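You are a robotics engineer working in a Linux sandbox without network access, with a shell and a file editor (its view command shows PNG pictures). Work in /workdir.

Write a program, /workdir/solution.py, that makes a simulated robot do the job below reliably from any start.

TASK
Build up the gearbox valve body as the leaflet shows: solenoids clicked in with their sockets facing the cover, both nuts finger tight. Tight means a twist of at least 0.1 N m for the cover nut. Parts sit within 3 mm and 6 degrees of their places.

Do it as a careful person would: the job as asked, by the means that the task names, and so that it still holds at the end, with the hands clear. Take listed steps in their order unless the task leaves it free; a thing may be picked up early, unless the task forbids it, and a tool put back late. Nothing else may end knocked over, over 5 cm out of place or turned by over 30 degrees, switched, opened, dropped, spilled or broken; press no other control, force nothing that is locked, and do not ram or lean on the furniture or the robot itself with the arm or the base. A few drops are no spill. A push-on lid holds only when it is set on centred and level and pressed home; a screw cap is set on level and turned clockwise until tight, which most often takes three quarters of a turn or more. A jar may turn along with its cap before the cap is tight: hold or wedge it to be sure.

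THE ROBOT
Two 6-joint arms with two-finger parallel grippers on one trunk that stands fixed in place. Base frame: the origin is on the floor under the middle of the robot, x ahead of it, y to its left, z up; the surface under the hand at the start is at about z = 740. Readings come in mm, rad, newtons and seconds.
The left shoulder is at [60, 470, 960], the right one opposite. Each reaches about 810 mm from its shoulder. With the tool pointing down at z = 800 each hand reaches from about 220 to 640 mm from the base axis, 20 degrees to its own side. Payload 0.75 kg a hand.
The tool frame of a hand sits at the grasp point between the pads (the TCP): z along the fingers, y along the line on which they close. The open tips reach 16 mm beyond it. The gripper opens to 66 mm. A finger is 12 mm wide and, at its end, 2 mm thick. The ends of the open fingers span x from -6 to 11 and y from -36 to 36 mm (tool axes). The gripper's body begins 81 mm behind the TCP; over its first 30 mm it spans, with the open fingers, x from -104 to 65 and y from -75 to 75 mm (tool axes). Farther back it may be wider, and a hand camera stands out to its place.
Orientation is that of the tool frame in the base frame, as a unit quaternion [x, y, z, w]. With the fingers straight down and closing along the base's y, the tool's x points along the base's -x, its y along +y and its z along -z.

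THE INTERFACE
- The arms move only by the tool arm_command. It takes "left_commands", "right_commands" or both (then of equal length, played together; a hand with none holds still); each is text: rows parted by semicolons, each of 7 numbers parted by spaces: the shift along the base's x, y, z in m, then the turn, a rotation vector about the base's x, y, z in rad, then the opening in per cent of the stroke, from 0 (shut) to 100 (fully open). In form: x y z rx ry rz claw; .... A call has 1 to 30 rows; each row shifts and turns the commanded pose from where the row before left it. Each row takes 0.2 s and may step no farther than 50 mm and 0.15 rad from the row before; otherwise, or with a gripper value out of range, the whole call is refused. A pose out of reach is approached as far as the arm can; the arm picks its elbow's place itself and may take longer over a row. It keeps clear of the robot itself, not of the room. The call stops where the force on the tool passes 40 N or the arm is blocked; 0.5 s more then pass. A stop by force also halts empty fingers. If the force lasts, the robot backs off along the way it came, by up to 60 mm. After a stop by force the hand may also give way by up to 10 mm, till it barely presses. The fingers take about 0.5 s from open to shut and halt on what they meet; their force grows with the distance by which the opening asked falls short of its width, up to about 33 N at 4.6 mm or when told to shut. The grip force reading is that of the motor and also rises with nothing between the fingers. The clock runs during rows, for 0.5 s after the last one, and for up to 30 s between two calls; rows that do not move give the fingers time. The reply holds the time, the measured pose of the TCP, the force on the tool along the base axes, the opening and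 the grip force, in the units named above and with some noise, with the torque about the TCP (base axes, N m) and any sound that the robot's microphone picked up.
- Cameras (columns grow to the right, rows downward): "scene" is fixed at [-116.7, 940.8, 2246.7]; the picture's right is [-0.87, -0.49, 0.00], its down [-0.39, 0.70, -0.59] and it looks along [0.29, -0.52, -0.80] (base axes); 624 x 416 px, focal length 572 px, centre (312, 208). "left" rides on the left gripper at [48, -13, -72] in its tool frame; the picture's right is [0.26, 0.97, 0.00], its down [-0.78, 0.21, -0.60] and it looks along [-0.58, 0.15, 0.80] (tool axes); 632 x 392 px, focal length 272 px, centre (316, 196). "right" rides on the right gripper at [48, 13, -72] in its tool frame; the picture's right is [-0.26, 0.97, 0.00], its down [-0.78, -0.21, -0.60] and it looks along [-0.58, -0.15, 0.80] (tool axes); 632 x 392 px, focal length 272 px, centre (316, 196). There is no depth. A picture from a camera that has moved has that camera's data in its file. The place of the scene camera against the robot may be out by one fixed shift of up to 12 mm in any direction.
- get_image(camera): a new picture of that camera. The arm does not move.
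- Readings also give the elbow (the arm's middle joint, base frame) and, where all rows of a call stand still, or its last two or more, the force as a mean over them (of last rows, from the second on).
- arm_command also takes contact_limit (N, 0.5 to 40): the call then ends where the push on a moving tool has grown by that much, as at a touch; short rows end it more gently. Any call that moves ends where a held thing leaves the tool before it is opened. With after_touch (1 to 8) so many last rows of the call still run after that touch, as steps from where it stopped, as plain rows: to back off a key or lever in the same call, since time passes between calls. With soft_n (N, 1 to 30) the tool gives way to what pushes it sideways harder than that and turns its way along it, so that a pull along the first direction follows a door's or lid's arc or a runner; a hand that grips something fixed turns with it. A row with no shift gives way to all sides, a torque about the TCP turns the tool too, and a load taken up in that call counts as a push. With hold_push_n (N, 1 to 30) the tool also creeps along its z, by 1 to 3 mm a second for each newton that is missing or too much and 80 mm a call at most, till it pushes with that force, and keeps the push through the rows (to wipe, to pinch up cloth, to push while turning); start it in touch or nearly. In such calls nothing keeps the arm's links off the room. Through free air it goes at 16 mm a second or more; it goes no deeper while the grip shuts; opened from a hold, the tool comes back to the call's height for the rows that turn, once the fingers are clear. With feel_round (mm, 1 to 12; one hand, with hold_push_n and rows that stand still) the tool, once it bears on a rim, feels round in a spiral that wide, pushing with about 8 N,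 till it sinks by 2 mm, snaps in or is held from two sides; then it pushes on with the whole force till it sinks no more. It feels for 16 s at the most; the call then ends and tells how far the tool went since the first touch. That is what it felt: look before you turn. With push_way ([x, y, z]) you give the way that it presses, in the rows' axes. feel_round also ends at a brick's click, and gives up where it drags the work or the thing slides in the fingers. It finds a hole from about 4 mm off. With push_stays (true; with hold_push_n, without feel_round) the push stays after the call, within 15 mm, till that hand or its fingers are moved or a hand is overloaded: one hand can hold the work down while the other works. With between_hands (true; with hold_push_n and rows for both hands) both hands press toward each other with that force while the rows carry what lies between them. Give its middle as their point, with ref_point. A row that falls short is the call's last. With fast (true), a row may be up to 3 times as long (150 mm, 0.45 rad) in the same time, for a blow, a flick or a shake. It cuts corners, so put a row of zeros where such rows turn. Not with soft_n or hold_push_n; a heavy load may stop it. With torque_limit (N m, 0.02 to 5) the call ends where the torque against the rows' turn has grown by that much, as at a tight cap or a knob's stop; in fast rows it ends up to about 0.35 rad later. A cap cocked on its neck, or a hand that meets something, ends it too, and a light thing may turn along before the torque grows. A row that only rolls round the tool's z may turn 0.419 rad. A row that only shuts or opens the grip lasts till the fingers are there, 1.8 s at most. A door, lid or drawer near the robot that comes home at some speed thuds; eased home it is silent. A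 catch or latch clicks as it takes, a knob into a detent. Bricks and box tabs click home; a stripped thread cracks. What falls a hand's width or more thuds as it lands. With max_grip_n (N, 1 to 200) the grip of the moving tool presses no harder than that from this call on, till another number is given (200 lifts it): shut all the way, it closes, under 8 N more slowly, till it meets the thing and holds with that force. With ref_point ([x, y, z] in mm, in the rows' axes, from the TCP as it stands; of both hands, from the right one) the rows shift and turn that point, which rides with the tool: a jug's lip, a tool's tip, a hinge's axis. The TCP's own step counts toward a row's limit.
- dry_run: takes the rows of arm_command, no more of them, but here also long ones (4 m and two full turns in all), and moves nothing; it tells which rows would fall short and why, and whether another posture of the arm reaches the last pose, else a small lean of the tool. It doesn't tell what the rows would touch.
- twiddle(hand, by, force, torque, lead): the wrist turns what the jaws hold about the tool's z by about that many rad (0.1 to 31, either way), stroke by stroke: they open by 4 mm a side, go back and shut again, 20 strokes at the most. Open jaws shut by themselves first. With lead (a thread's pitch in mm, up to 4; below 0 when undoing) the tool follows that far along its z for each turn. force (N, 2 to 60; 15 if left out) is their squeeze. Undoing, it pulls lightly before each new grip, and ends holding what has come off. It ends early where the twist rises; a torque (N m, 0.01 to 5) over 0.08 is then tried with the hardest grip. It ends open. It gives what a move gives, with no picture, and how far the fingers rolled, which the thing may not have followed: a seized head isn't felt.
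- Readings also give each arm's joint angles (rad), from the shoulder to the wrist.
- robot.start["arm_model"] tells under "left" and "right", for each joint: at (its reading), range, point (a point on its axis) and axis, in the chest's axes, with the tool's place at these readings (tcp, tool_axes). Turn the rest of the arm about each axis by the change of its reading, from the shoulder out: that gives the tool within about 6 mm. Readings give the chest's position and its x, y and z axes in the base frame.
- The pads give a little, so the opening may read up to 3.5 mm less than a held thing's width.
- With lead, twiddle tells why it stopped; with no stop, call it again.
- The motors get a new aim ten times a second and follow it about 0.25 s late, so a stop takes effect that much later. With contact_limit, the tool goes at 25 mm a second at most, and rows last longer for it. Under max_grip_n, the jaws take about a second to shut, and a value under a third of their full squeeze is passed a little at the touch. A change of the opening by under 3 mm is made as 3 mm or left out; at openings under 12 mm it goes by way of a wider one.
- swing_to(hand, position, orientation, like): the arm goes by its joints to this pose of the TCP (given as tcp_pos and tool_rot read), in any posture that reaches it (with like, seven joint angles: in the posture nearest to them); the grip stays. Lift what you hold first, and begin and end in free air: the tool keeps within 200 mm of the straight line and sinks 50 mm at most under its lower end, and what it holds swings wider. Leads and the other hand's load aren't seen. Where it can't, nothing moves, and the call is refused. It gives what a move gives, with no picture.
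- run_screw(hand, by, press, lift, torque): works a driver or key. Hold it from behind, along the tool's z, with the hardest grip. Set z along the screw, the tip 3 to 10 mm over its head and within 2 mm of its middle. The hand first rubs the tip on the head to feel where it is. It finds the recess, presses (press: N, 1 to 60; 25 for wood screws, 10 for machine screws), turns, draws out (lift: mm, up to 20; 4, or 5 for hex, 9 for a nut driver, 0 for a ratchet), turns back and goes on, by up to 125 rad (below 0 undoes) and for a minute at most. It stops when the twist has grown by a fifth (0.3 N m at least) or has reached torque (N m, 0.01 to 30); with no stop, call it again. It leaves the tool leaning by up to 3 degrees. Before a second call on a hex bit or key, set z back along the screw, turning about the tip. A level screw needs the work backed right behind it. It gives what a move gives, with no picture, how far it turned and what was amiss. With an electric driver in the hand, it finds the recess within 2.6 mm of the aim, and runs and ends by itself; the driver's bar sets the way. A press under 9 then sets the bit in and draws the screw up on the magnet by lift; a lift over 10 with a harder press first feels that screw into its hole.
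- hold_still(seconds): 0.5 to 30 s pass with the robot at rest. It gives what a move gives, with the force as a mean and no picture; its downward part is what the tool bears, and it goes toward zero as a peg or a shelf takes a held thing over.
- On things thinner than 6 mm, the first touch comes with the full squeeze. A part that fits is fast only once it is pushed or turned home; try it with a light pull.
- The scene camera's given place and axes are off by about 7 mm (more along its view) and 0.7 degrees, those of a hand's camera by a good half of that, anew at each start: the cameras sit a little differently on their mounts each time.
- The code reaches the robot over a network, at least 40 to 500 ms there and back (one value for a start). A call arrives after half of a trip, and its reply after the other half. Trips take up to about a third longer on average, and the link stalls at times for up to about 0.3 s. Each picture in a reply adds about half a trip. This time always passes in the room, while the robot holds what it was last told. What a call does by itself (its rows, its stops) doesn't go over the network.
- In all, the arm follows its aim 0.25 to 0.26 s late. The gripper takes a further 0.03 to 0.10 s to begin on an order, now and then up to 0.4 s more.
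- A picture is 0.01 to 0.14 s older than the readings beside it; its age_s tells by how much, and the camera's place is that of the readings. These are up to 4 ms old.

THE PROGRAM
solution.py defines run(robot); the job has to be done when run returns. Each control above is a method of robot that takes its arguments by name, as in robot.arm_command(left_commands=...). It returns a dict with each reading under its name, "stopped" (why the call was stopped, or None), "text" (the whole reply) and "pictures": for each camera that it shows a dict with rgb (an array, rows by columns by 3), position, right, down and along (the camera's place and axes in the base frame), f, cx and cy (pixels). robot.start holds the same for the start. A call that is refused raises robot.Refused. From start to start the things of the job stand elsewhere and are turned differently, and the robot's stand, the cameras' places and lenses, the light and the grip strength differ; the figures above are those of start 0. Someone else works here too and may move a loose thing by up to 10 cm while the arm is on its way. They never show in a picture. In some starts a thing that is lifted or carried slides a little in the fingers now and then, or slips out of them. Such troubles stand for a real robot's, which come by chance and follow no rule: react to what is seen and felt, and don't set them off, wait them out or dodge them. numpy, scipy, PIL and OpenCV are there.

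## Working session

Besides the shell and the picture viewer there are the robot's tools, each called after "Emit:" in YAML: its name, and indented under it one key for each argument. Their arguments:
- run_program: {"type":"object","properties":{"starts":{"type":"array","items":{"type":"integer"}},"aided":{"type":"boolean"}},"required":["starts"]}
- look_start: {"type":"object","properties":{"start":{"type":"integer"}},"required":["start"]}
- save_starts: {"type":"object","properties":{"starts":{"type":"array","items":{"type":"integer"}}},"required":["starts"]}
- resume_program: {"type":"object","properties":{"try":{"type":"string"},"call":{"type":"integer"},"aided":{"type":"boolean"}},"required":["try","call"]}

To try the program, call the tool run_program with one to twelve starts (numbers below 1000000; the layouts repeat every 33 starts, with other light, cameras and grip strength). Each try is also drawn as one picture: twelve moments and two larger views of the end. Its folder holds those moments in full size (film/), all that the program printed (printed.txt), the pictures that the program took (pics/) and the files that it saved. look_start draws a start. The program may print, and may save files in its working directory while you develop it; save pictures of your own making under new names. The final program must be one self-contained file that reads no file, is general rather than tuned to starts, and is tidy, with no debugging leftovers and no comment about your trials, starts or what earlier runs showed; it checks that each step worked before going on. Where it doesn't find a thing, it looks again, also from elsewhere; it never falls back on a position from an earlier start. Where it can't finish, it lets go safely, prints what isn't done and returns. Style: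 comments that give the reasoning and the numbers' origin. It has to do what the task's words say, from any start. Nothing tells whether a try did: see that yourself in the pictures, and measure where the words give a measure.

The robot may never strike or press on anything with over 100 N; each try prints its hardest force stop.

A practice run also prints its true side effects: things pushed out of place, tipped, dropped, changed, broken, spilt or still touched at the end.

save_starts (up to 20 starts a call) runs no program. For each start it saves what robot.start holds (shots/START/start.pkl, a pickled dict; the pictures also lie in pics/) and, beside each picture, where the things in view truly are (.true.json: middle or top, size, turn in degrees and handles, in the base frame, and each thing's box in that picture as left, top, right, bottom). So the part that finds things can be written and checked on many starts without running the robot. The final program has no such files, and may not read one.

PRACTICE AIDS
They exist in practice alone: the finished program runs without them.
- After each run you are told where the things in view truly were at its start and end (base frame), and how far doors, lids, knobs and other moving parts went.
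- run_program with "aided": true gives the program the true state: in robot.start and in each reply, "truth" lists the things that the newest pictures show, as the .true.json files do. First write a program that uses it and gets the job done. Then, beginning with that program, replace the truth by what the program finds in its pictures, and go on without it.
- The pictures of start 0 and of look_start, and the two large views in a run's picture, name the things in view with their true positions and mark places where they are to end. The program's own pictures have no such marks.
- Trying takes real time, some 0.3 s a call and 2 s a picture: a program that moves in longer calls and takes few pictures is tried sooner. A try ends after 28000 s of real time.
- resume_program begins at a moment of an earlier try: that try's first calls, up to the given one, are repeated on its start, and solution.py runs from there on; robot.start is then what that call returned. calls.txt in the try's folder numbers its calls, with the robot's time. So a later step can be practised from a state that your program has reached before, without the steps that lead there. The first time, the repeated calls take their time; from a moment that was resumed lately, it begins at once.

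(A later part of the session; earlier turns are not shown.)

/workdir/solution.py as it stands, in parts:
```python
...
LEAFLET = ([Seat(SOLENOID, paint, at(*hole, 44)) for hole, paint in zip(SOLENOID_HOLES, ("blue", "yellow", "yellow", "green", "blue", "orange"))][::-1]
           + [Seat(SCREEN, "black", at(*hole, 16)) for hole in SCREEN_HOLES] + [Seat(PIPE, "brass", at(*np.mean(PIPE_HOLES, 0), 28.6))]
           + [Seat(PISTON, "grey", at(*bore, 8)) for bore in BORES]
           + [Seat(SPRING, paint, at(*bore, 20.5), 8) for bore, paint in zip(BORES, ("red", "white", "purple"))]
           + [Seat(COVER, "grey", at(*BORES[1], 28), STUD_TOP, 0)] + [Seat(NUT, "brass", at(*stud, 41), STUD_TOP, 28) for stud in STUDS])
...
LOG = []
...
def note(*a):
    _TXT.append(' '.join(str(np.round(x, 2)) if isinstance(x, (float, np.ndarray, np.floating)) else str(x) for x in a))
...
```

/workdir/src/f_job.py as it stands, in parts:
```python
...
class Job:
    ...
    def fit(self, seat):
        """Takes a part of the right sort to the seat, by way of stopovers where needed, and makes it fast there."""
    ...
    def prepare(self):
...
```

```bash
cd /workdir; sed -n 1,290p src/f_job.py
```

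```text
# ---------------------------------------------------------------- the job

ROLL = 150 * DEG  # the wrist rolls this far to either side, clockwise from above towards the plus


def slack(T, hand, point, shift, turn):
    """The covariance of a part at T that may shift and turn by so much along the hand's axes, about a point."""
    A = np.kron(np.eye(2), hand[:3, :3])
    A[:3, 3:] = np.cross(hand[:3, :3].T, T[:3, 3] - apply(hand, point)).T
    return A @ spread(*shift, *turn) @ A.T


class Job:
    def __init__(self, robot):
        self.robot, self.bench = robot, Bench()
        self.arms = [Arm(robot, "left"), Arm(robot, "right")]
        self.arms[0].partner, self.arms[1].partner = self.arms[::-1]

    # -- getting about

    def park(self, arm):
        if not arm.parked:
            self.travel(arm, arm.rest)
            arm.parked = True

    def travel(self, arm, T):
        """Straight up until the hand and its load are over everything, across, and straight down to T."""
        if not arm.partner.parked and T is not arm.rest:
            self.park(arm.partner)
        arm.parked, arm.trim = False, np.clip(arm.trim, -0.005, 0.005)
        points = np.vstack([HAND_POINTS, finger_points(arm.width)])
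        if arm.part:
            points = np.vstack([points, apply(arm.hold, arm.part.kind.points)])

        def lacking(A):
            return max(0.0, CLEAR - apply(A, points)[:, 2].min())

        for pace in (10 if arm.part and arm.part.kind is COVER else 22, 5):
            arm.sync()
            start = arm.tool()
            ends = [at(z=lacking(A)) @ A for A in (start, T)]
            sag = at(z=max(lacking(arm.tool(q)) for q in arm.arc(*ends, 30)))
            up, over = (sag @ A for A in ends)
            went = arm.follow(arm.line(start, up, pace) + arm.arc(up, over, pace + 10) + arm.line(over, T, 18))
            if "blocked" not in (arm.reply["stopped"] or ""):  # a loaded shoulder that falls behind counts as blocked
                break
        self.guard(arm, went)

    def guard(self, arm, went):
        """Checks a move that should have met nothing."""
        if not went:
            arm.move(at(z=30) @ arm.tool(), 8)
            raise Trouble("the hand was stopped on its way")

    # -- looking round

    def calibrate(self, arm):
        """Looks at the body with each wrist joint at several angles, which tells how far the readings are off."""
        s = -arm.side
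        arm.swing(arm.facing((0, 30 * s, 0), pointing(arm.outward((0, 0))), 300, 130))
        arm.parked, views = False, []
        for y, roll, tilt, lean, distance in ((30, 0, 0, 0, 300), (40, 60, 0, 0, 210), (50, 0, 0, 22, 200), (60, 0, -20, 0, 220),
                                              (40, -60, 0, 0, 210), (50, 0, 0, -22, 200), (0, 0, 25, 0, 190), (70, 20, 0, 0, 160)):
            if views:
                azimuth = arm.outward((0, y * s))
                attitude = pointing(azimuth, tilt * DEG, lean * DEG) @ rz(roll * DEG * s)
                poses = [arm.facing((-back * np.cos(azimuth), y * s - back * np.sin(azimuth), 0), attitude, distance) for back in range(0, 200, 20)]
                arm.follow(arm.arc(arm.tool(), next(filter(arm.reaches, poses), poses[-1]), 40))
            views.append(arm.look())
            fit = fit_body(views[-1], np.eye(4), spread(20, 20, 20, 0.1, 0.1, 0.1), (16, 12, 8, 5, 3, 2))
            if fit.share < 0.6 or not arm.sights:
                fit = search_body(views[-1])
            if fit.hits > 100:
                arm.learn(views[-1], fit)
            if len(views) == 5 and arm.sights:
                arm.learn_fingers(views)
        note(arm.name, len(arm.sights), arm.errors * ([1e3] * 6 + [1] * 3 + [1e3] * 3 + [1] * 3 + [1e3]))
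        if len(arm.sights) < 4:
            raise Trouble("the valve body was not seen")
        arm.learn_tint(views)

    def view(self, arm, point, tilt):
        """A picture with the point in the part of it that the open fingers leave free, or None if out of reach."""
        arm.opening = STROKE
        for more in range(0, 41, 5):
            T = arm.facing(point, pointing(0, tilt + more * DEG) @ rz(-15 * DEG * arm.side), 290, 75)
            if arm.reaches(T):
                with contextlib.suppress(Trouble):
                    self.travel(arm, T)
                return arm.look()
        return None

    @staticmethod
    def sweep(arm):
        """Rows of places that cover an arm's side of the bench, each with the hand's tilt for looking at them."""
        middle = 300 if arm.name == "left" else -235
        return [(arm, [apply(arm.base(), (x, middle + y, 755)) for x in range(285, 740, 90)], tilt * DEG)
                for y, tilt in ((0, 18), (110, 10), (-110, 10), (0, 30), (220, 18), (-220, 18))]

    def search(self, stock, rows, strays):
        """Looks along the rows until the stock (counts by kind and paint) is found, and returns the new parts.

        Strays need not be in their holders; they may stand or lie anywhere on the bench.
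        """
        bench, known, seen = self.bench, list(self.bench.loose), []
        for arm, places, tilt in rows:
            for view in filter(None, (self.view(arm, place, tilt) for place in places)):
                for kind, paint in stock:
                    for shape, top, floor, clearance in bench.rests(kind, strays):
                        for fit in shape.find(view, paint, top, floor, clearance):
                            self.record(seen, Part(shape, paint, fit.T, floor), fit.quality, view)
            bench.loose, missing = list(known), stock.copy()
            for part in sorted(seen, key=lambda part: -part.score):
                key = part.kind.upright, part.paint
                free = bench.clearance(apply(part.T, [(0, 0, -min(10, part.kind.height / 2))]))[0] > 3
                if part.score > 0.3 + 0.25 * strays and missing[key] and free:
                    missing[key] -= 1
                    part.stray = strays
                    bench.loose.append(part)
            note('search', arm.name, [(p.kind.name[:3], p.paint[:3], (p.kind.upright, *p.kind.upright.fallen).index(p.kind), round(float(p.score), 2), *(map(round, (*p.T[:2, 3], p.floor, heading(p.T) / DEG)) if strays else ()), p in bench.loose) for p in sorted(seen, key=lambda p: -p.score)[:5 if strays else 20] if p.score > .2], sum(missing.values()))
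            if not +missing:
                break
        return bench.loose[len(known):]

    def record(self, seen, new, quality, view):
        """Adds a sighting. Lookalikes, as on the leaflet, are at another height and so shift from view to view."""
        if quality < 0.42:
            return
        part = next(filter(new.matches, seen), new)
        if part is new:
            seen.append(new)
        if part.view is not view:
            part.score += (quality - 0.3) / 3 ** sum(map(new.matches, self.bench.doubted))
        merit = quality ** 3 / np.linalg.norm(view.T[:3, 3] - new.T[:3, 3])
        if merit > part.merit:
            part.merit, part.T = merit, new.T
        part.view = view

    def seek(self, arm, part):
        """Looks for a part anew: round its last place first, then all over the bench."""
        self.bench.loose.remove(part)
        x, y = part.T[:2, 3]
        near = [(arm, [(x + dx, y + dy, TABLE + 15) for dx in (-120, -50, 20, 90)], tilt * DEG) for dy, tilt in ((0, 10), (90, 20), (-90, 20))]
        self.search(collections.Counter([(part.kind.upright, part.paint)]), near + self.sweep(arm) + self.sweep(arm.partner), True)

    def check_body(self, arm, view):
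        """Refines the calibration for the arm's present posture, if enough of the body shows."""
        fit = fit_body(view, np.eye(4), spread(1.5, 1.5, 1.5, 0.006, 0.006, 0.006), (5, 3, 2), lambda places: self.bench.hides(view, places))
        if fit.share < 0.5:  # a hard twist or a new posture may have put the readings some millimetres off
            wide = fit_body(view, np.eye(4), spread(4, 4, 3, 0.015, 0.015, 0.015), (12, 8, 5, 3, 2), lambda places: self.bench.hides(view, places))
            fit = wide if wide.share > 0.85 and wide.hits > 90 else fit
        note('    body', fit.hits, fit.share, gap(np.eye(4), fit.T) * [1, 1, 1, 57, 57, 57])
        if fit.hits > 50 and fit.share > 0.6:
            arm.learn(view, fit)

    # -- handling

    def approach(self, carry):
        """Takes a close look at the part from over its place. Returns False where it proves to be the other way up."""
        arm, part, kind = carry.arm, carry.part, carry.part.kind
        arm.opening = carry.width + 2 * kind.room
        self.travel(arm, at(z=kind.depth + 22) @ part.T @ carry.first @ inv(carry.hold))
        view = arm.look()
        # From afar, a part on its head looks much like an upright one.
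        shapes = [kind] + [shape for shape in (kind.upright, *kind.upright.fallen) if part.stray and shape is not kind and shape.height == kind.height]
        best = (0.42, None, None)
        for doubt, shape in itertools.product((3, 6, 10), shapes):
            fit = shape.track(view, part.T, spread(doubt, doubt, 1.5, 0.004, 0.004, 0.2 if kind is NUT or part.stray else 0.05), part.floor)
            sure = shape.sureness(view, part.paint, fit) * (fit.hits >= 20) - 0.08 * (shape is not kind) - 0.01 * (doubt - 3)
            note('  pick', view.id, fit.hits, fit.share, sure, gap(part.T, fit.T) * [1, 1, 1, 57, 57, 57])
            if sure > best[0]:
                best = sure, shape, fit.T
            if best[0] > 0.7 and shape is shapes[-1]:
                break
        if not best[1]:
            self.bench.doubted.append(copy.copy(part))
            raise Trouble("it is no longer where it was")
        part.kind, part.T = best[1], at(*best[2][:3, 3]) @ rz(heading(best[2] if kind.period else part.T))
        return part.kind is kind

    def pick(self, carry):
        arm, part, kind = carry.arm, carry.part, carry.part.kind
        T, tips = part.T @ carry.first @ inv(carry.hold), (kind.pad, 0, 12)
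        self.guard(arm, arm.move(at(z=kind.depth + 4) @ T, 10))
        arm.settle(at(z=kind.depth + 4) @ T, tips, 1.5, 3.0)
        self.guard(arm, arm.move(T, 6))
        for _ in range(3):
            arm.settle(T, tips, 1.0, 1.0)
            note('    at', gap(T, arm.tool()) * [1, 1, 1, 57, 57, 57])
            width = arm.grip(0, 15 if carry.dragged else 200)  # a hard grip would tip the cover to the leaning pads
            note('    width', width, gap(T, arm.tool()) * [1, 1, 1, 57, 57, 57])
            # The pads give by up to 3.5 mm; a leaning grip is wider. The hand may creep up as they close.
            if 0.95 * min(carry.width, kind.upright.width, kind.upright.height) - 4 < width < carry.width * 1.12 and gap(T, arm.tool())[2] < 2:
                break
            arm.grip(carry.width + 2 * kind.room)
        else:
            arm.move(at(z=40) @ arm.tool(), 10)
            raise Trouble(f"the fingers closed at {width:.0f} mm")
        # The pads centre the part and square it up, except for a solenoid's turn about its own axis.
        off, axis = gap(carry.hold, inv(arm.tool()) @ part.T @ carry.first), carry.hold[:3, 2]
        turn = [0, off[4], 0] + axis * (axis @ off[3:]) * (kind is SOLENOID)
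        arm.part, arm.hold, arm.gripped = part, nudge(carry.hold, np.r_[off[0], 0, off[2], turn]), width
        if part.floor > TABLE and abs(part.T[2, 3] - kind.upright.stored) < 4:
            self.bench.holes.append(Seat(kind, None, part.T, part.floor))
        if carry.dragged:
            return
        lift = part.floor + kind.height - part.T[2, 3] + 5
        if part.floor > TABLE and not arm.slide(arm.tool(), 0, lift, part.T[:3, 3], 25):
            self.let_go(arm, part.T, part.floor)
            raise Trouble("it sticks")
        self.guard(arm, arm.move(at(z=10) @ arm.tool(), 6))

    def check_hold(self, arm, view):
        """Looks whether the part has slid in the fingers."""
        kind, T, pads = arm.part.kind, view.tool @ arm.hold, (arm.part.kind.pad, 0, 11)
        rolls = 0.03 * (kind is PIPE)  # its bar can roll between the pads
        still = kind.track(view, T, slack(T, view.tool, pads, (0.6, 0.4, 0.6), (0.004 + rolls / 2, 0.012, 0.015)))
        slid = kind.track(view, T, slack(T, view.tool, pads, (3, 0.4, 4), (0.004 + 3 * rolls, 0.08, 0.03)))
        note('    hold', view.id, still.hits, still.share, gap(arm.hold, inv(view.tool) @ still.T) * [1, 1, 1, 57, 57, 57], slid.hits, slid.share, gap(arm.hold, inv(view.tool) @ slid.T) * [1, 1, 1, 57, 57, 57])
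        LOG.append(('hold', view.id, kind.name, T, still.T, slid.T))
        if slid.share > max(0.6, still.share + 0.12):
            arm.hold = inv(view.tool) @ slid.T
        elif still.share > 0.55:
            arm.hold = inv(view.tool) @ still.T

    def let_go(self, arm, T, floor):
        part, arm.part = arm.part, None
        part.T, part.floor = T, floor
        arm.relax()
        arm.grip(min(STROKE, arm.width + 8))
        self.guard(arm, arm.move(at(z=part.kind.depth + 20) @ arm.tool(), 8))

    def set_down(self, carry):
        """Stands the part on the bench."""
        arm, seat = carry.arm, carry.seat
        self.travel(arm, at(z=10) @ seat.T @ carry.last @ inv(arm.hold))
        self.check_hold(arm, arm.look())
        T = seat.T @ carry.last @ inv(arm.hold)
        arm.settle(at(z=8) @ T, tolerance=2.0, height=3.0)
        arm.follow(arm.line(at(z=8) @ T, at(z=-3) @ T, 3))
        note('    set down', gap(T, arm.tool()) * [1, 1, 1, 57, 57, 57])
        self.let_go(arm, seat.T @ carry.last, seat.floor)

    def drag(self, carry):
        arm, end = carry.arm, carry.seat.T @ carry.last @ inv(carry.arm.hold)
        went = arm.follow(arm.line(arm.tool(), end, 8))
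        note('    dragged', gap(end, arm.tool()) * [1, 1, 1, 57, 57, 57], arm.width, force(arm))
        self.guard(arm, went)
        T = arm.tool() @ arm.hold @ inv(carry.last)
        arm.part, carry.part.T = None, at(*T[:2, 3], carry.seat.T[2, 3]) @ rz(heading(T))
        arm.grip(COVER.width + 2 * COVER.room)
        self.guard(arm, arm.move(at(z=45) @ arm.tool(), 8))

    def tries(self, carry):
        """Holds the part's foot over the mouth of its seat, again and again, and yields the hand's pose for touching it.

        If the foot does not go in where it is seen to belong, it is tried on rings round that place.
        """
        arm, seat, kind = carry.arm, carry.seat, carry.part.kind.upright
        mouth = np.r_[seat.T[:2, 3], seat.mouth]

        def touching(radius=0.0, angle=0.0):
            T = at(radius * np.cos(angle), radius * np.sin(angle), seat.mouth + kind.height - seat.T[2, 3]) @ seat.T @ carry.last @ inv(arm.hold)
            return arm.tipped(T, mouth) if kind is NUT else T

        self.travel(arm, at(z=7) @ touching())
        for radius, count in ((0, 2), (1.2, 3), (0, 1), (2.2, 6), (3.5, 6)):
            for angle in np.arange(count) * 2 * np.pi / count + radius:
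                view = arm.look()
                self.check_body(arm, view)
                self.check_hold(arm, view)
                over, foot = at(z=4) @ touching(radius, angle), arm.foot()
                # A nut that is 3 degrees askew would swing the wrist round a circle 20 mm across.
                if arm.joints(over)[1] > LONGEST_REACH + 6 or kind is NUT and arm.hold[2, 2] > -np.cos(3 * DEG):
                    raise Trouble("it has shifted too far in the fingers")
                self.guard(arm, arm.move(over, 6))
                arm.settle(over, foot, 0.7, 2.0)
                note('    over', radius, np.r_[apply(arm.tool(), foot) - apply(over, foot), 57 * gap(over, arm.tool())[3:]], arm.joints(over)[1])
                yield at(z=-4) @ over
                self.guard(arm, arm.move(at(z=7) @ touching(), 5))
        raise Trouble("it does not go in")

    def insert(self, carry, home):
        """Slides the part in and, if it is to stay, pushes it home."""
        arm, seat, kind = carry.arm, carry.seat, carry.part.kind.upright
        for touch in self.tries(carry):
            arm.follow(arm.line(at(z=4) @ touch, at(z=-8) @ touch, 4))
            note('    inside', gap(touch, arm.tool()) * [1, 1, 1, 57, 57, 57], force(arm))
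```

```bash
cd /workdir; sed -n 291,540p src/f_job.py; cat src/x7.py src/z_dev.py
```

```text
            if -5 < gap(touch, arm.tool())[2] < -1.5:  # the arm may just be lagging
                arm.press(at(z=-7) @ touch, seat.T[:3, 3], 5)
            # A part that stands on the rim may also have given way in the fingers.
            self.check_hold(arm, arm.look())
            foot = apply(arm.tool(), arm.foot())
            note('    foot', foot - np.r_[seat.T[:2, 3], seat.mouth], gap(touch, arm.tool())[2])
            if foot[2] < seat.mouth - 4:
                break
        T = seat.T @ carry.last @ inv(arm.hold)
        # The tips stay off the rim, and well off a piston's, since they could wedge between its cup and the spring.
        T = at(z=max(0, seat.floor + (3.5 if kind is SPRING else 1) - apply(T, finger_points(arm.width))[:, 2].min())) @ T
        arm.slide(T, gap(T, arm.tool())[2], 0, seat.T[:3, 3], min(15, kind.push))
        note('    down', gap(T, arm.tool()) * [1, 1, 1, 57, 57, 57], force(arm))
        self.push(arm, T, seat, kind.push if home else 4)
        self.let_go(arm, seat.T @ carry.last, seat.floor)
        carry.part.kind, carry.part.T = kind, seat.T

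    @staticmethod
    def push(arm, T, seat, most):
        """Presses down in steps of about 6 N, up to most or until the part snaps in."""
        arm.way = np.sign(arm.joints(at(z=-10) @ T)[0] - arm.joints(T)[0] + 1e-4 * arm.way)
        for step in np.linspace(0, most, int(most / 7) + 2)[1:]:
            if arm.snapped or not arm.press(T, seat.T[:3, 3], step):
                break
            note('    press', step, gap(T, arm.tool()) * [1, 1, 1, 57, 57, 57], force(arm), arm.width)

    def inspect(self, arm, place, dropped=False):
        """The pose of the part that should be at a place (a seat or a part), or None. A dropped one may be well off."""
        view, kind, T = arm.look(), place.kind, place.T
        turn = 0.3 if kind is NUT else 0.06
        self.check_body(arm, view)
        doubts = [(0, spread(0.6, 0.6, 4, 0.02, 0.02, turn))]
        if dropped:
            doubts += [(high, spread(aside, aside, 8, 0.05, 0.05, 4 * turn)) for high, aside in ((8, 0.8), (place.floor + kind.height - T[2, 3], 4))]
        fits = [kind.track(view, at(z=high) @ T, cov, place.floor) for high, cov in doubts]
        sure = [kind.sureness(view, place.paint, fit) for fit in fits]
        fit = fits[np.argmax(sure)]
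        note('    misfit', view.id, fit.hits, fit.share, np.array(sure), gap(T, fit.T) * [1, 1, 1, 57, 57, 57], np.sqrt(fit.cov[2, 2]))
        return at(*fit.T[:3, 3]) @ rz(heading(fit.T if kind.period else T)) if max(sure) > 0.4 + 0.1 * dropped else None

    def tamp(self, arm, part, seat, high, push):
        """Pushes the part down with the fingertips. Returns how much too high they find it then."""
        kind, options = part.kind, []
        for tilt in TILTS:
            tips = (4.5 + min(4.9, tilt / DEG), 0, 16.3)
            options += [(tilt, seat.T @ pointing(azimuth, tilt) @ inv(at(*tips)))
                        for azimuth in (np.arange(-30, 31, 10) * DEG if kind is PIPE else np.arange(-90, 91, 15) * DEG)]
        cost = self.bench.strain(arm, [T for _, T in options], kind.span, part) + [(tilt / (20 * DEG)) ** 2 for tilt, _ in options]
        T = options[cost.argmin()][1]
        note('  tamp', high, push, cost.min(), options[cost.argmin()][0] / DEG)
        arm.opening = kind.span
        self.travel(arm, at(z=high + 6) @ T)
        arm.settle(at(z=high + 5) @ T, (4.5, 0, 16), 1.0, 2.5)
        arm.follow(arm.line(at(z=high + 5) @ T, T, 3))
        self.push(arm, T, seat, push)
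        felt = gap(T, arm.tool())[2]
        arm.relax()
        self.guard(arm, arm.move(at(z=15) @ arm.tool(), 8))
        arm.opening = kind.width + 2 * kind.room
        self.guard(arm, arm.move(at(z=15) @ arm.tool(), 8))
        return felt

    def finish(self, carry):
        """Checks that the part is home, and pushes it down until it is. For a solenoid only the click tells."""
        arm, part, seat, kind = carry.arm, carry.part, carry.seat, carry.part.kind
        felt = np.inf
        for tries_left in (2, 1, 0):
            if kind is SOLENOID and arm.snapped:
                return
            T = self.inspect(arm, seat)
            if T is None:
                raise Trouble("it is not to be seen in its place")
            high = gap(seat.T, T)[2]
            if kind is not SOLENOID and (high < 1.2 or abs(felt) < 1.8):
                return
            if tries_left:
                felt = self.tamp(arm, part, seat, max(high, 0), {SOLENOID: 33, SPRING: 4}.get(kind, 25))
        raise Trouble("it does not go home")

    def start_nut(self, carry):
        """Turns the nut onto its stud until a light pull no longer lifts it."""
        arm, seat = carry.arm, carry.seat
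        say = lambda t, T: note('    ' + t, gap(T, arm.tool())[:3], arm.q[5], force(arm), arm.reply[arm.name + '_moment'], arm.width)
        for touch in self.tries(carry):
            middle = arm.q[5]
            arm.follow(arm.line(at(z=4) @ touch, at(z=-4) @ touch, 4))
            say('on', touch)
            if gap(touch, arm.tool())[2] > 1.8:  # it stands on the stud's end
                continue
            # About the nut's own axis, which may lie a little beside that of the wrist.
            turned = [touch @ arm.hold @ rz(-a) @ inv(arm.hold) for a in np.linspace(0, ROLL - arm.side * middle, 20)]
            arm.follow([arm.joints(at(z=-4) @ T)[0] for T in turned])
            say('forth', turned[-1])
            arm.follow(arm.line(turned[-1], at(z=12) @ turned[-1], 4))
            say('pull', turned[-1])
            if gap(turned[-1], arm.tool())[2] < 9 and arm.reply[arm.name + "_wrist_force"][2] < -8:
                break
            arm.roll(middle)
        arm.relax()
        arm.part, carry.part.T, carry.part.floor = None, at(*seat.T[:2, 3], seat.mouth + NUT.height - 0.5), seat.floor

    def tighten(self, carry):
        """Runs the nut down, five flats and so 1.04 mm of its M8 thread at a stroke."""
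        arm, part, seat = carry.arm, carry.part, carry.seat
        say = lambda t, T: note('    ' + t, gap(T, arm.tool())[:3], arm.q[5], force(arm), arm.reply[arm.name + '_moment'], arm.width)
        tight = False
        for _ in range(16):
            T = arm.tipped(at(*seat.T[:2, 3], part.T[2, 3]) @ carry.last @ inv(carry.hold), seat.T[:3, 3])
            here, T = (T @ rz(roll - arm.side * arm.joints(T)[0][5]) for roll in (arm.side * arm.q[5], -ROLL))
            arm.grip(28)
            arm.move(at(z=7) @ here, 7)
            arm.sync()
            arm.roll(-ROLL * arm.side)
            arm.follow(arm.line(at(z=7) @ T, T, 4))
            say('open', T)
            arm.settle(T, (0, 0, 11), 1.3, 1.8)
            arm.grip(0)
            say('shut', T)
            if gap(T, arm.tool())[2] > 3.5:  # the pads would ride off its top
                continue
            tight = self.twist(arm)
            if tight:
                break
            part.T = at(*seat.T[:2, 3], max(part.T[2, 3] - 1.04, seat.T[2, 3] + 0.5))
        arm.grip(28)
        arm.move(at(z=35) @ arm.tool(), 8)
        arm.roll(0.0)
        T = self.inspect(arm, seat)
        if not tight or T is None or gap(seat.T, T)[2] > 2.5:
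            raise Trouble("it has not come down tight")

    @staticmethod
    def twist(arm):
        """Turns the nut through one stroke. Returns whether it has come tight on the way."""
        free = arm.width
        while arm.side * arm.q[5] < ROLL - 0.1:
            if arm.roll(ROLL * arm.side, 0.18, torque_limit=0.15) or "torque" not in (arm.reply["stopped"] or ""):
                break
            # A stop takes the twist off again, so it is put back and measured; the wrist's friction makes up
            # 0.04 N m of the reading at most. Towards 0.3 N m the nut's corners prise the pads apart by a millimetre.
            arm.roll(arm.q[5] + 0.22 * arm.side, 0.06)
            note('    tight?', arm.q[5], arm.reply[arm.name + '_moment'], arm.width, free)
            if arm.reply[arm.name + "_moment"][2] + 0.1 * np.clip(arm.width - free, 0, 0.6) > 0.19:
                return True
        return False

    # -- the steps of the job

    def place(self, carry, home):
        """Lets go of the part at the carry's seat; home tells whether it is to stay there."""
        if carry.dragged:
            self.drag(carry)
        elif carry.seat.flat:
            self.set_down(carry)
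        elif carry.part.kind is NUT:
            self.start_nut(carry)
        else:
            self.insert(carry, home)

    def recover(self, carry):
        """After a mishap, puts back what is still in the hand, or else finds out where the part has got to."""
        arm, part, seat = carry.arm, carry.part, carry.seat
        self.bench.shunned.append(part.T @ carry.first @ inv(carry.hold))
        if arm.part:
            self.bench.shunned.append(seat.T @ carry.last @ inv(carry.hold))
            with contextlib.suppress(Trouble):
                return self.place(carry._replace(seat=Seat(part.kind, part.paint, part.T, part.floor), last=carry.first), False)
            self.let_down(arm)
        for place, turn in ((seat, carry.last), (part, carry.first)):
            if place.floor > TABLE:  # it may have stayed in a hole at either end, and may stand out of it
                arm.opening = min(STROKE, carry.width + 24)
                with contextlib.suppress(Trouble):
                    self.travel(arm, at(z=part.kind.depth + 40) @ place.T @ turn @ inv(carry.hold))
                T = self.inspect(arm, place, True)
                if T is not None:
                    part.kind, part.T, part.floor = place.kind, T, place.floor
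                    return None
        return self.seek(arm, part)

    def let_down(self, arm):
        """Lowers what the hand holds until it touches something, and lets go."""
        if arm.part:
            lowest = apply(arm.tool() @ arm.hold, arm.part.kind.points)[:, 2].min()
            arm.move(at(z=TABLE - lowest) @ arm.tool(), 5, contact_limit=12)
            arm.part = None
            arm.grip(min(STROKE, arm.width + 12))

    def choose(self, seat):
        """The next carry for the seat. A part that is on its way comes first and a fallen one last."""
        bench, sort = self.bench, (seat.kind, seat.paint)
        for _ in range(3):
            parts = [part for part in bench.loose if (part.kind.upright, part.paint) == sort]
            standing = [part for part in parts if part.kind is seat.kind]
            for some in filter(None, ([part for part in standing if part.stops], standing)):
                carry = plan(bench, self.arms, some, seat)
                if carry.cost < 80:
                    return carry
            carry = cheapest(carry for part in parts if part not in standing for carry in turnovers(bench, self.arms, part, seat))
            if carry and carry.cost < 80:
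                return carry
            # What is out of reach may have been a false sighting.
            bench.doubted += parts
            bench.loose = [part for part in bench.loose if part not in parts]
            arm = next(arm for arm in self.arms if arm.name == seat.kind.side)
            self.search(collections.Counter({sort: max(1, len(parts))}), self.sweep(arm) + self.sweep(arm.partner), True)
        raise Trouble("none was found within reach")

    def fit(self, seat):
        """Takes a part of the right sort to the seat, by way of stopovers where needed, and makes it fast there."""
        resume = False
        for _ in range(16):
            if not resume:
                carry = self.choose(seat)
            arm, part = carry.arm, carry.part
            note(seat.kind.name, seat.paint, arm.name, 'stop' if carry.seat is not seat else '', carry.seat.T[:2, 3], carry.grip, carry.cost, heading(carry.first) / DEG, heading(carry.last) / DEG, 'call', self.robot.n, 'resume' * bool(resume), 'turnover' * (part.kind is not seat.kind))
            try:
                if not resume:
                    if not self.approach(carry):
                        continue
                    self.pick(carry)
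                    arm.snapped, standing = False, part.kind is seat.kind
                    self.place(carry, carry.seat is seat)
                    part.stops += standing
                if carry.seat is seat:
                    (self.tighten if seat.kind is NUT else self.finish)(carry)
                    self.bench.loose.remove(part)
                    self.bench.fitted.append(part)
                    return
                if part.kind is not seat.kind:
                    self.seek(arm, part)
            except (Trouble, self.robot.Refused) as trouble:
                note('ASTRAY', trouble)
                self.recover(carry)
                # A part that is in its seat is finished from there; if that fails too, it is taken out again.
                resume = part in self.bench.loose and seat.holds(part) and (seat.kind is NUT or not resume)
        raise Trouble("too many tries have failed")

    def prepare(self):
        for arm in self.arms[::-1]:
            arm.swing(arm.rest)
            arm.parked = True
        for arm in self.arms:
            arm.errors[12:] = self.arms[0].errors[12:]
            self.calibrate(arm)
            stock = collections.Counter((seat.kind, seat.paint) for seat in LEAFLET if seat.kind.side == arm.name)
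            held = [part for part in self.search(stock, self.sweep(arm), False) if part.floor > TABLE]
            if held:
                self.bench.add_holder(held)
            self.park(arm)
def run(robot):
    job = Job(robot)
    job.prepare()
    LOG.append(('bench', [(p.kind.name, p.paint, p.T, p.floor) for p in job.bench.loose], job.bench.holders, [a.errors.copy() for a in job.arms]))
    for seat in LEAFLET:
        job.fit(seat)
    for arm in job.arms: job.park(arm)


# ---- development harness
import pickle as _pickle, traceback as _tb, time as _time
np.set_printoptions(suppress=True, linewidth=220, precision=2)
LOG = []
_TXT = []
def note(*a):
    _TXT.append(' '.join(str(np.round(x, 2)) if isinstance(x, (float, np.ndarray, np.floating)) else str(x) for x in a))
def force(a): return np.array(a.reply[a.name + '_wrist_force'])
class _Rec:
    def __init__(s, robot): s._r = robot; s.start = robot.start; s.Refused = robot.Refused; s.n = 0; s.t = 0
    def __getattr__(s, k):
        f = getattr(s._r, k)
        def call(**kw):
            r = f(**kw); s.n += 1; s.t = r.get('t', s.t)
            x = [l for l in r['text'].split('\n') if not l.startswith(('t:', 'left_', 'right_', 'chest', 'left joints', 'right joints', 'taken', 'stops so far', 'truth'))]
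            if x or r.get('stopped'): note('  #%d t=%.1f' % (s.n, s.t), k, r.get('stopped'), x)
            LOG.append(('call', s.n, k, kw, {a: b for a, b in r.items() if a not in ('pictures',)}))
            return r
        return call
_look = Arm.look
def _look2(self):
    v = _look(self); v.id = self.robot.n
    LOG.append(('view', v.id, self.name, cv2.imencode('.png', np.clip(v.rgb + .5, 0, 255).astype(np.uint8))[1], v.T.copy(), v.f, self.tool(), self.width, self.q.copy(), self.errors.copy()))
    return v
Arm.look = _look2
_run = run
def run(robot):
    t0 = _time.process_time()
    try: _run(_Rec(robot))
    except BaseException: note(_tb.format_exc()); print(_tb.format_exc()[-90:])
    finally:
        note('cpu', _time.process_time() - t0)
        _pickle.dump(LOG, open('log.pkl', 'wb')); open('notes.txt', 'w').write('\n'.join(_TXT) + '\n')
```

```bash
cd /workdir; cat > src/x7.py <<'EOF'


def run(robot):
    job, done = Job(robot), 0
    try:
        job.prepare()
        LOG.append(('bench', [(p.kind.name, p.paint, p.T, p.floor) for p in job.bench.loose], job.bench.holders, [a.errors.copy() for a in job.arms]))
        for seat in LEAFLET:
            job.fit(seat)
            done += 1
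        print("The valve body is built up.")
    except (Trouble, robot.Refused) as trouble:
        # Going on would break the leaflet's order, and the cover would shut a missing part out.
        note(_tb.format_exc())
        print(f"Stopped: {trouble}. Not fitted:", ", ".join(f"{seat.paint} {seat.kind.name}" for seat in LEAFLET[done:]))
    finally:
        job.leave()
EOF
cat >> src/f_job.py <<'EOF'

    def leave(self):
        """Puts down what is still held and takes both hands away from the work."""
        for arm in sorted(self.arms, key=lambda arm: arm.parked):
            for step in (self.let_down, self.park):
                with contextlib.suppress(Trouble, self.robot.Refused):
                    step(arm)
EOF
tmp/build.sh x7.py; tail -60 solution.py | head -30; cat tmp/n.sh
```

```text
            self.park(arm)

    def leave(self):
        """Puts down what is still held and takes both hands away from the work."""
        for arm in sorted(self.arms, key=lambda arm: arm.parked):
            for step in (self.let_down, self.park):
                with contextlib.suppress(Trouble, self.robot.Refused):
                    step(arm)


def run(robot):
    job, done = Job(robot), 0
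    try:
        job.prepare()
        LOG.append(('bench', [(p.kind.name, p.paint, p.T, p.floor) for p in job.bench.loose], job.bench.holders, [a.errors.copy() for a in job.arms]))
        for seat in LEAFLET:
            job.fit(seat)
            done += 1
        print("The valve body is built up.")
    except (Trouble, robot.Refused) as trouble:
        # Going on would break the leaflet's order, and the cover would shut a missing part out.
        note(_tb.format_exc())
        print(f"Stopped: {trouble}. Not fitted:", ", ".join(f"{seat.paint} {seat.kind.name}" for seat in LEAFLET[done:]))
    finally:
        job.leave()


# ---- development harness
import pickle as _pickle, traceback as _tb, time as _time
np.set_printoptions(suppress=True, linewidth=220, precision=2)
#!/bin/bash
sed 's/  */ /g; s/\[ /[/g; s/ \]/]/g' /workdir/runs/$1/notes.txt | cut -c1-${2:-230}
```

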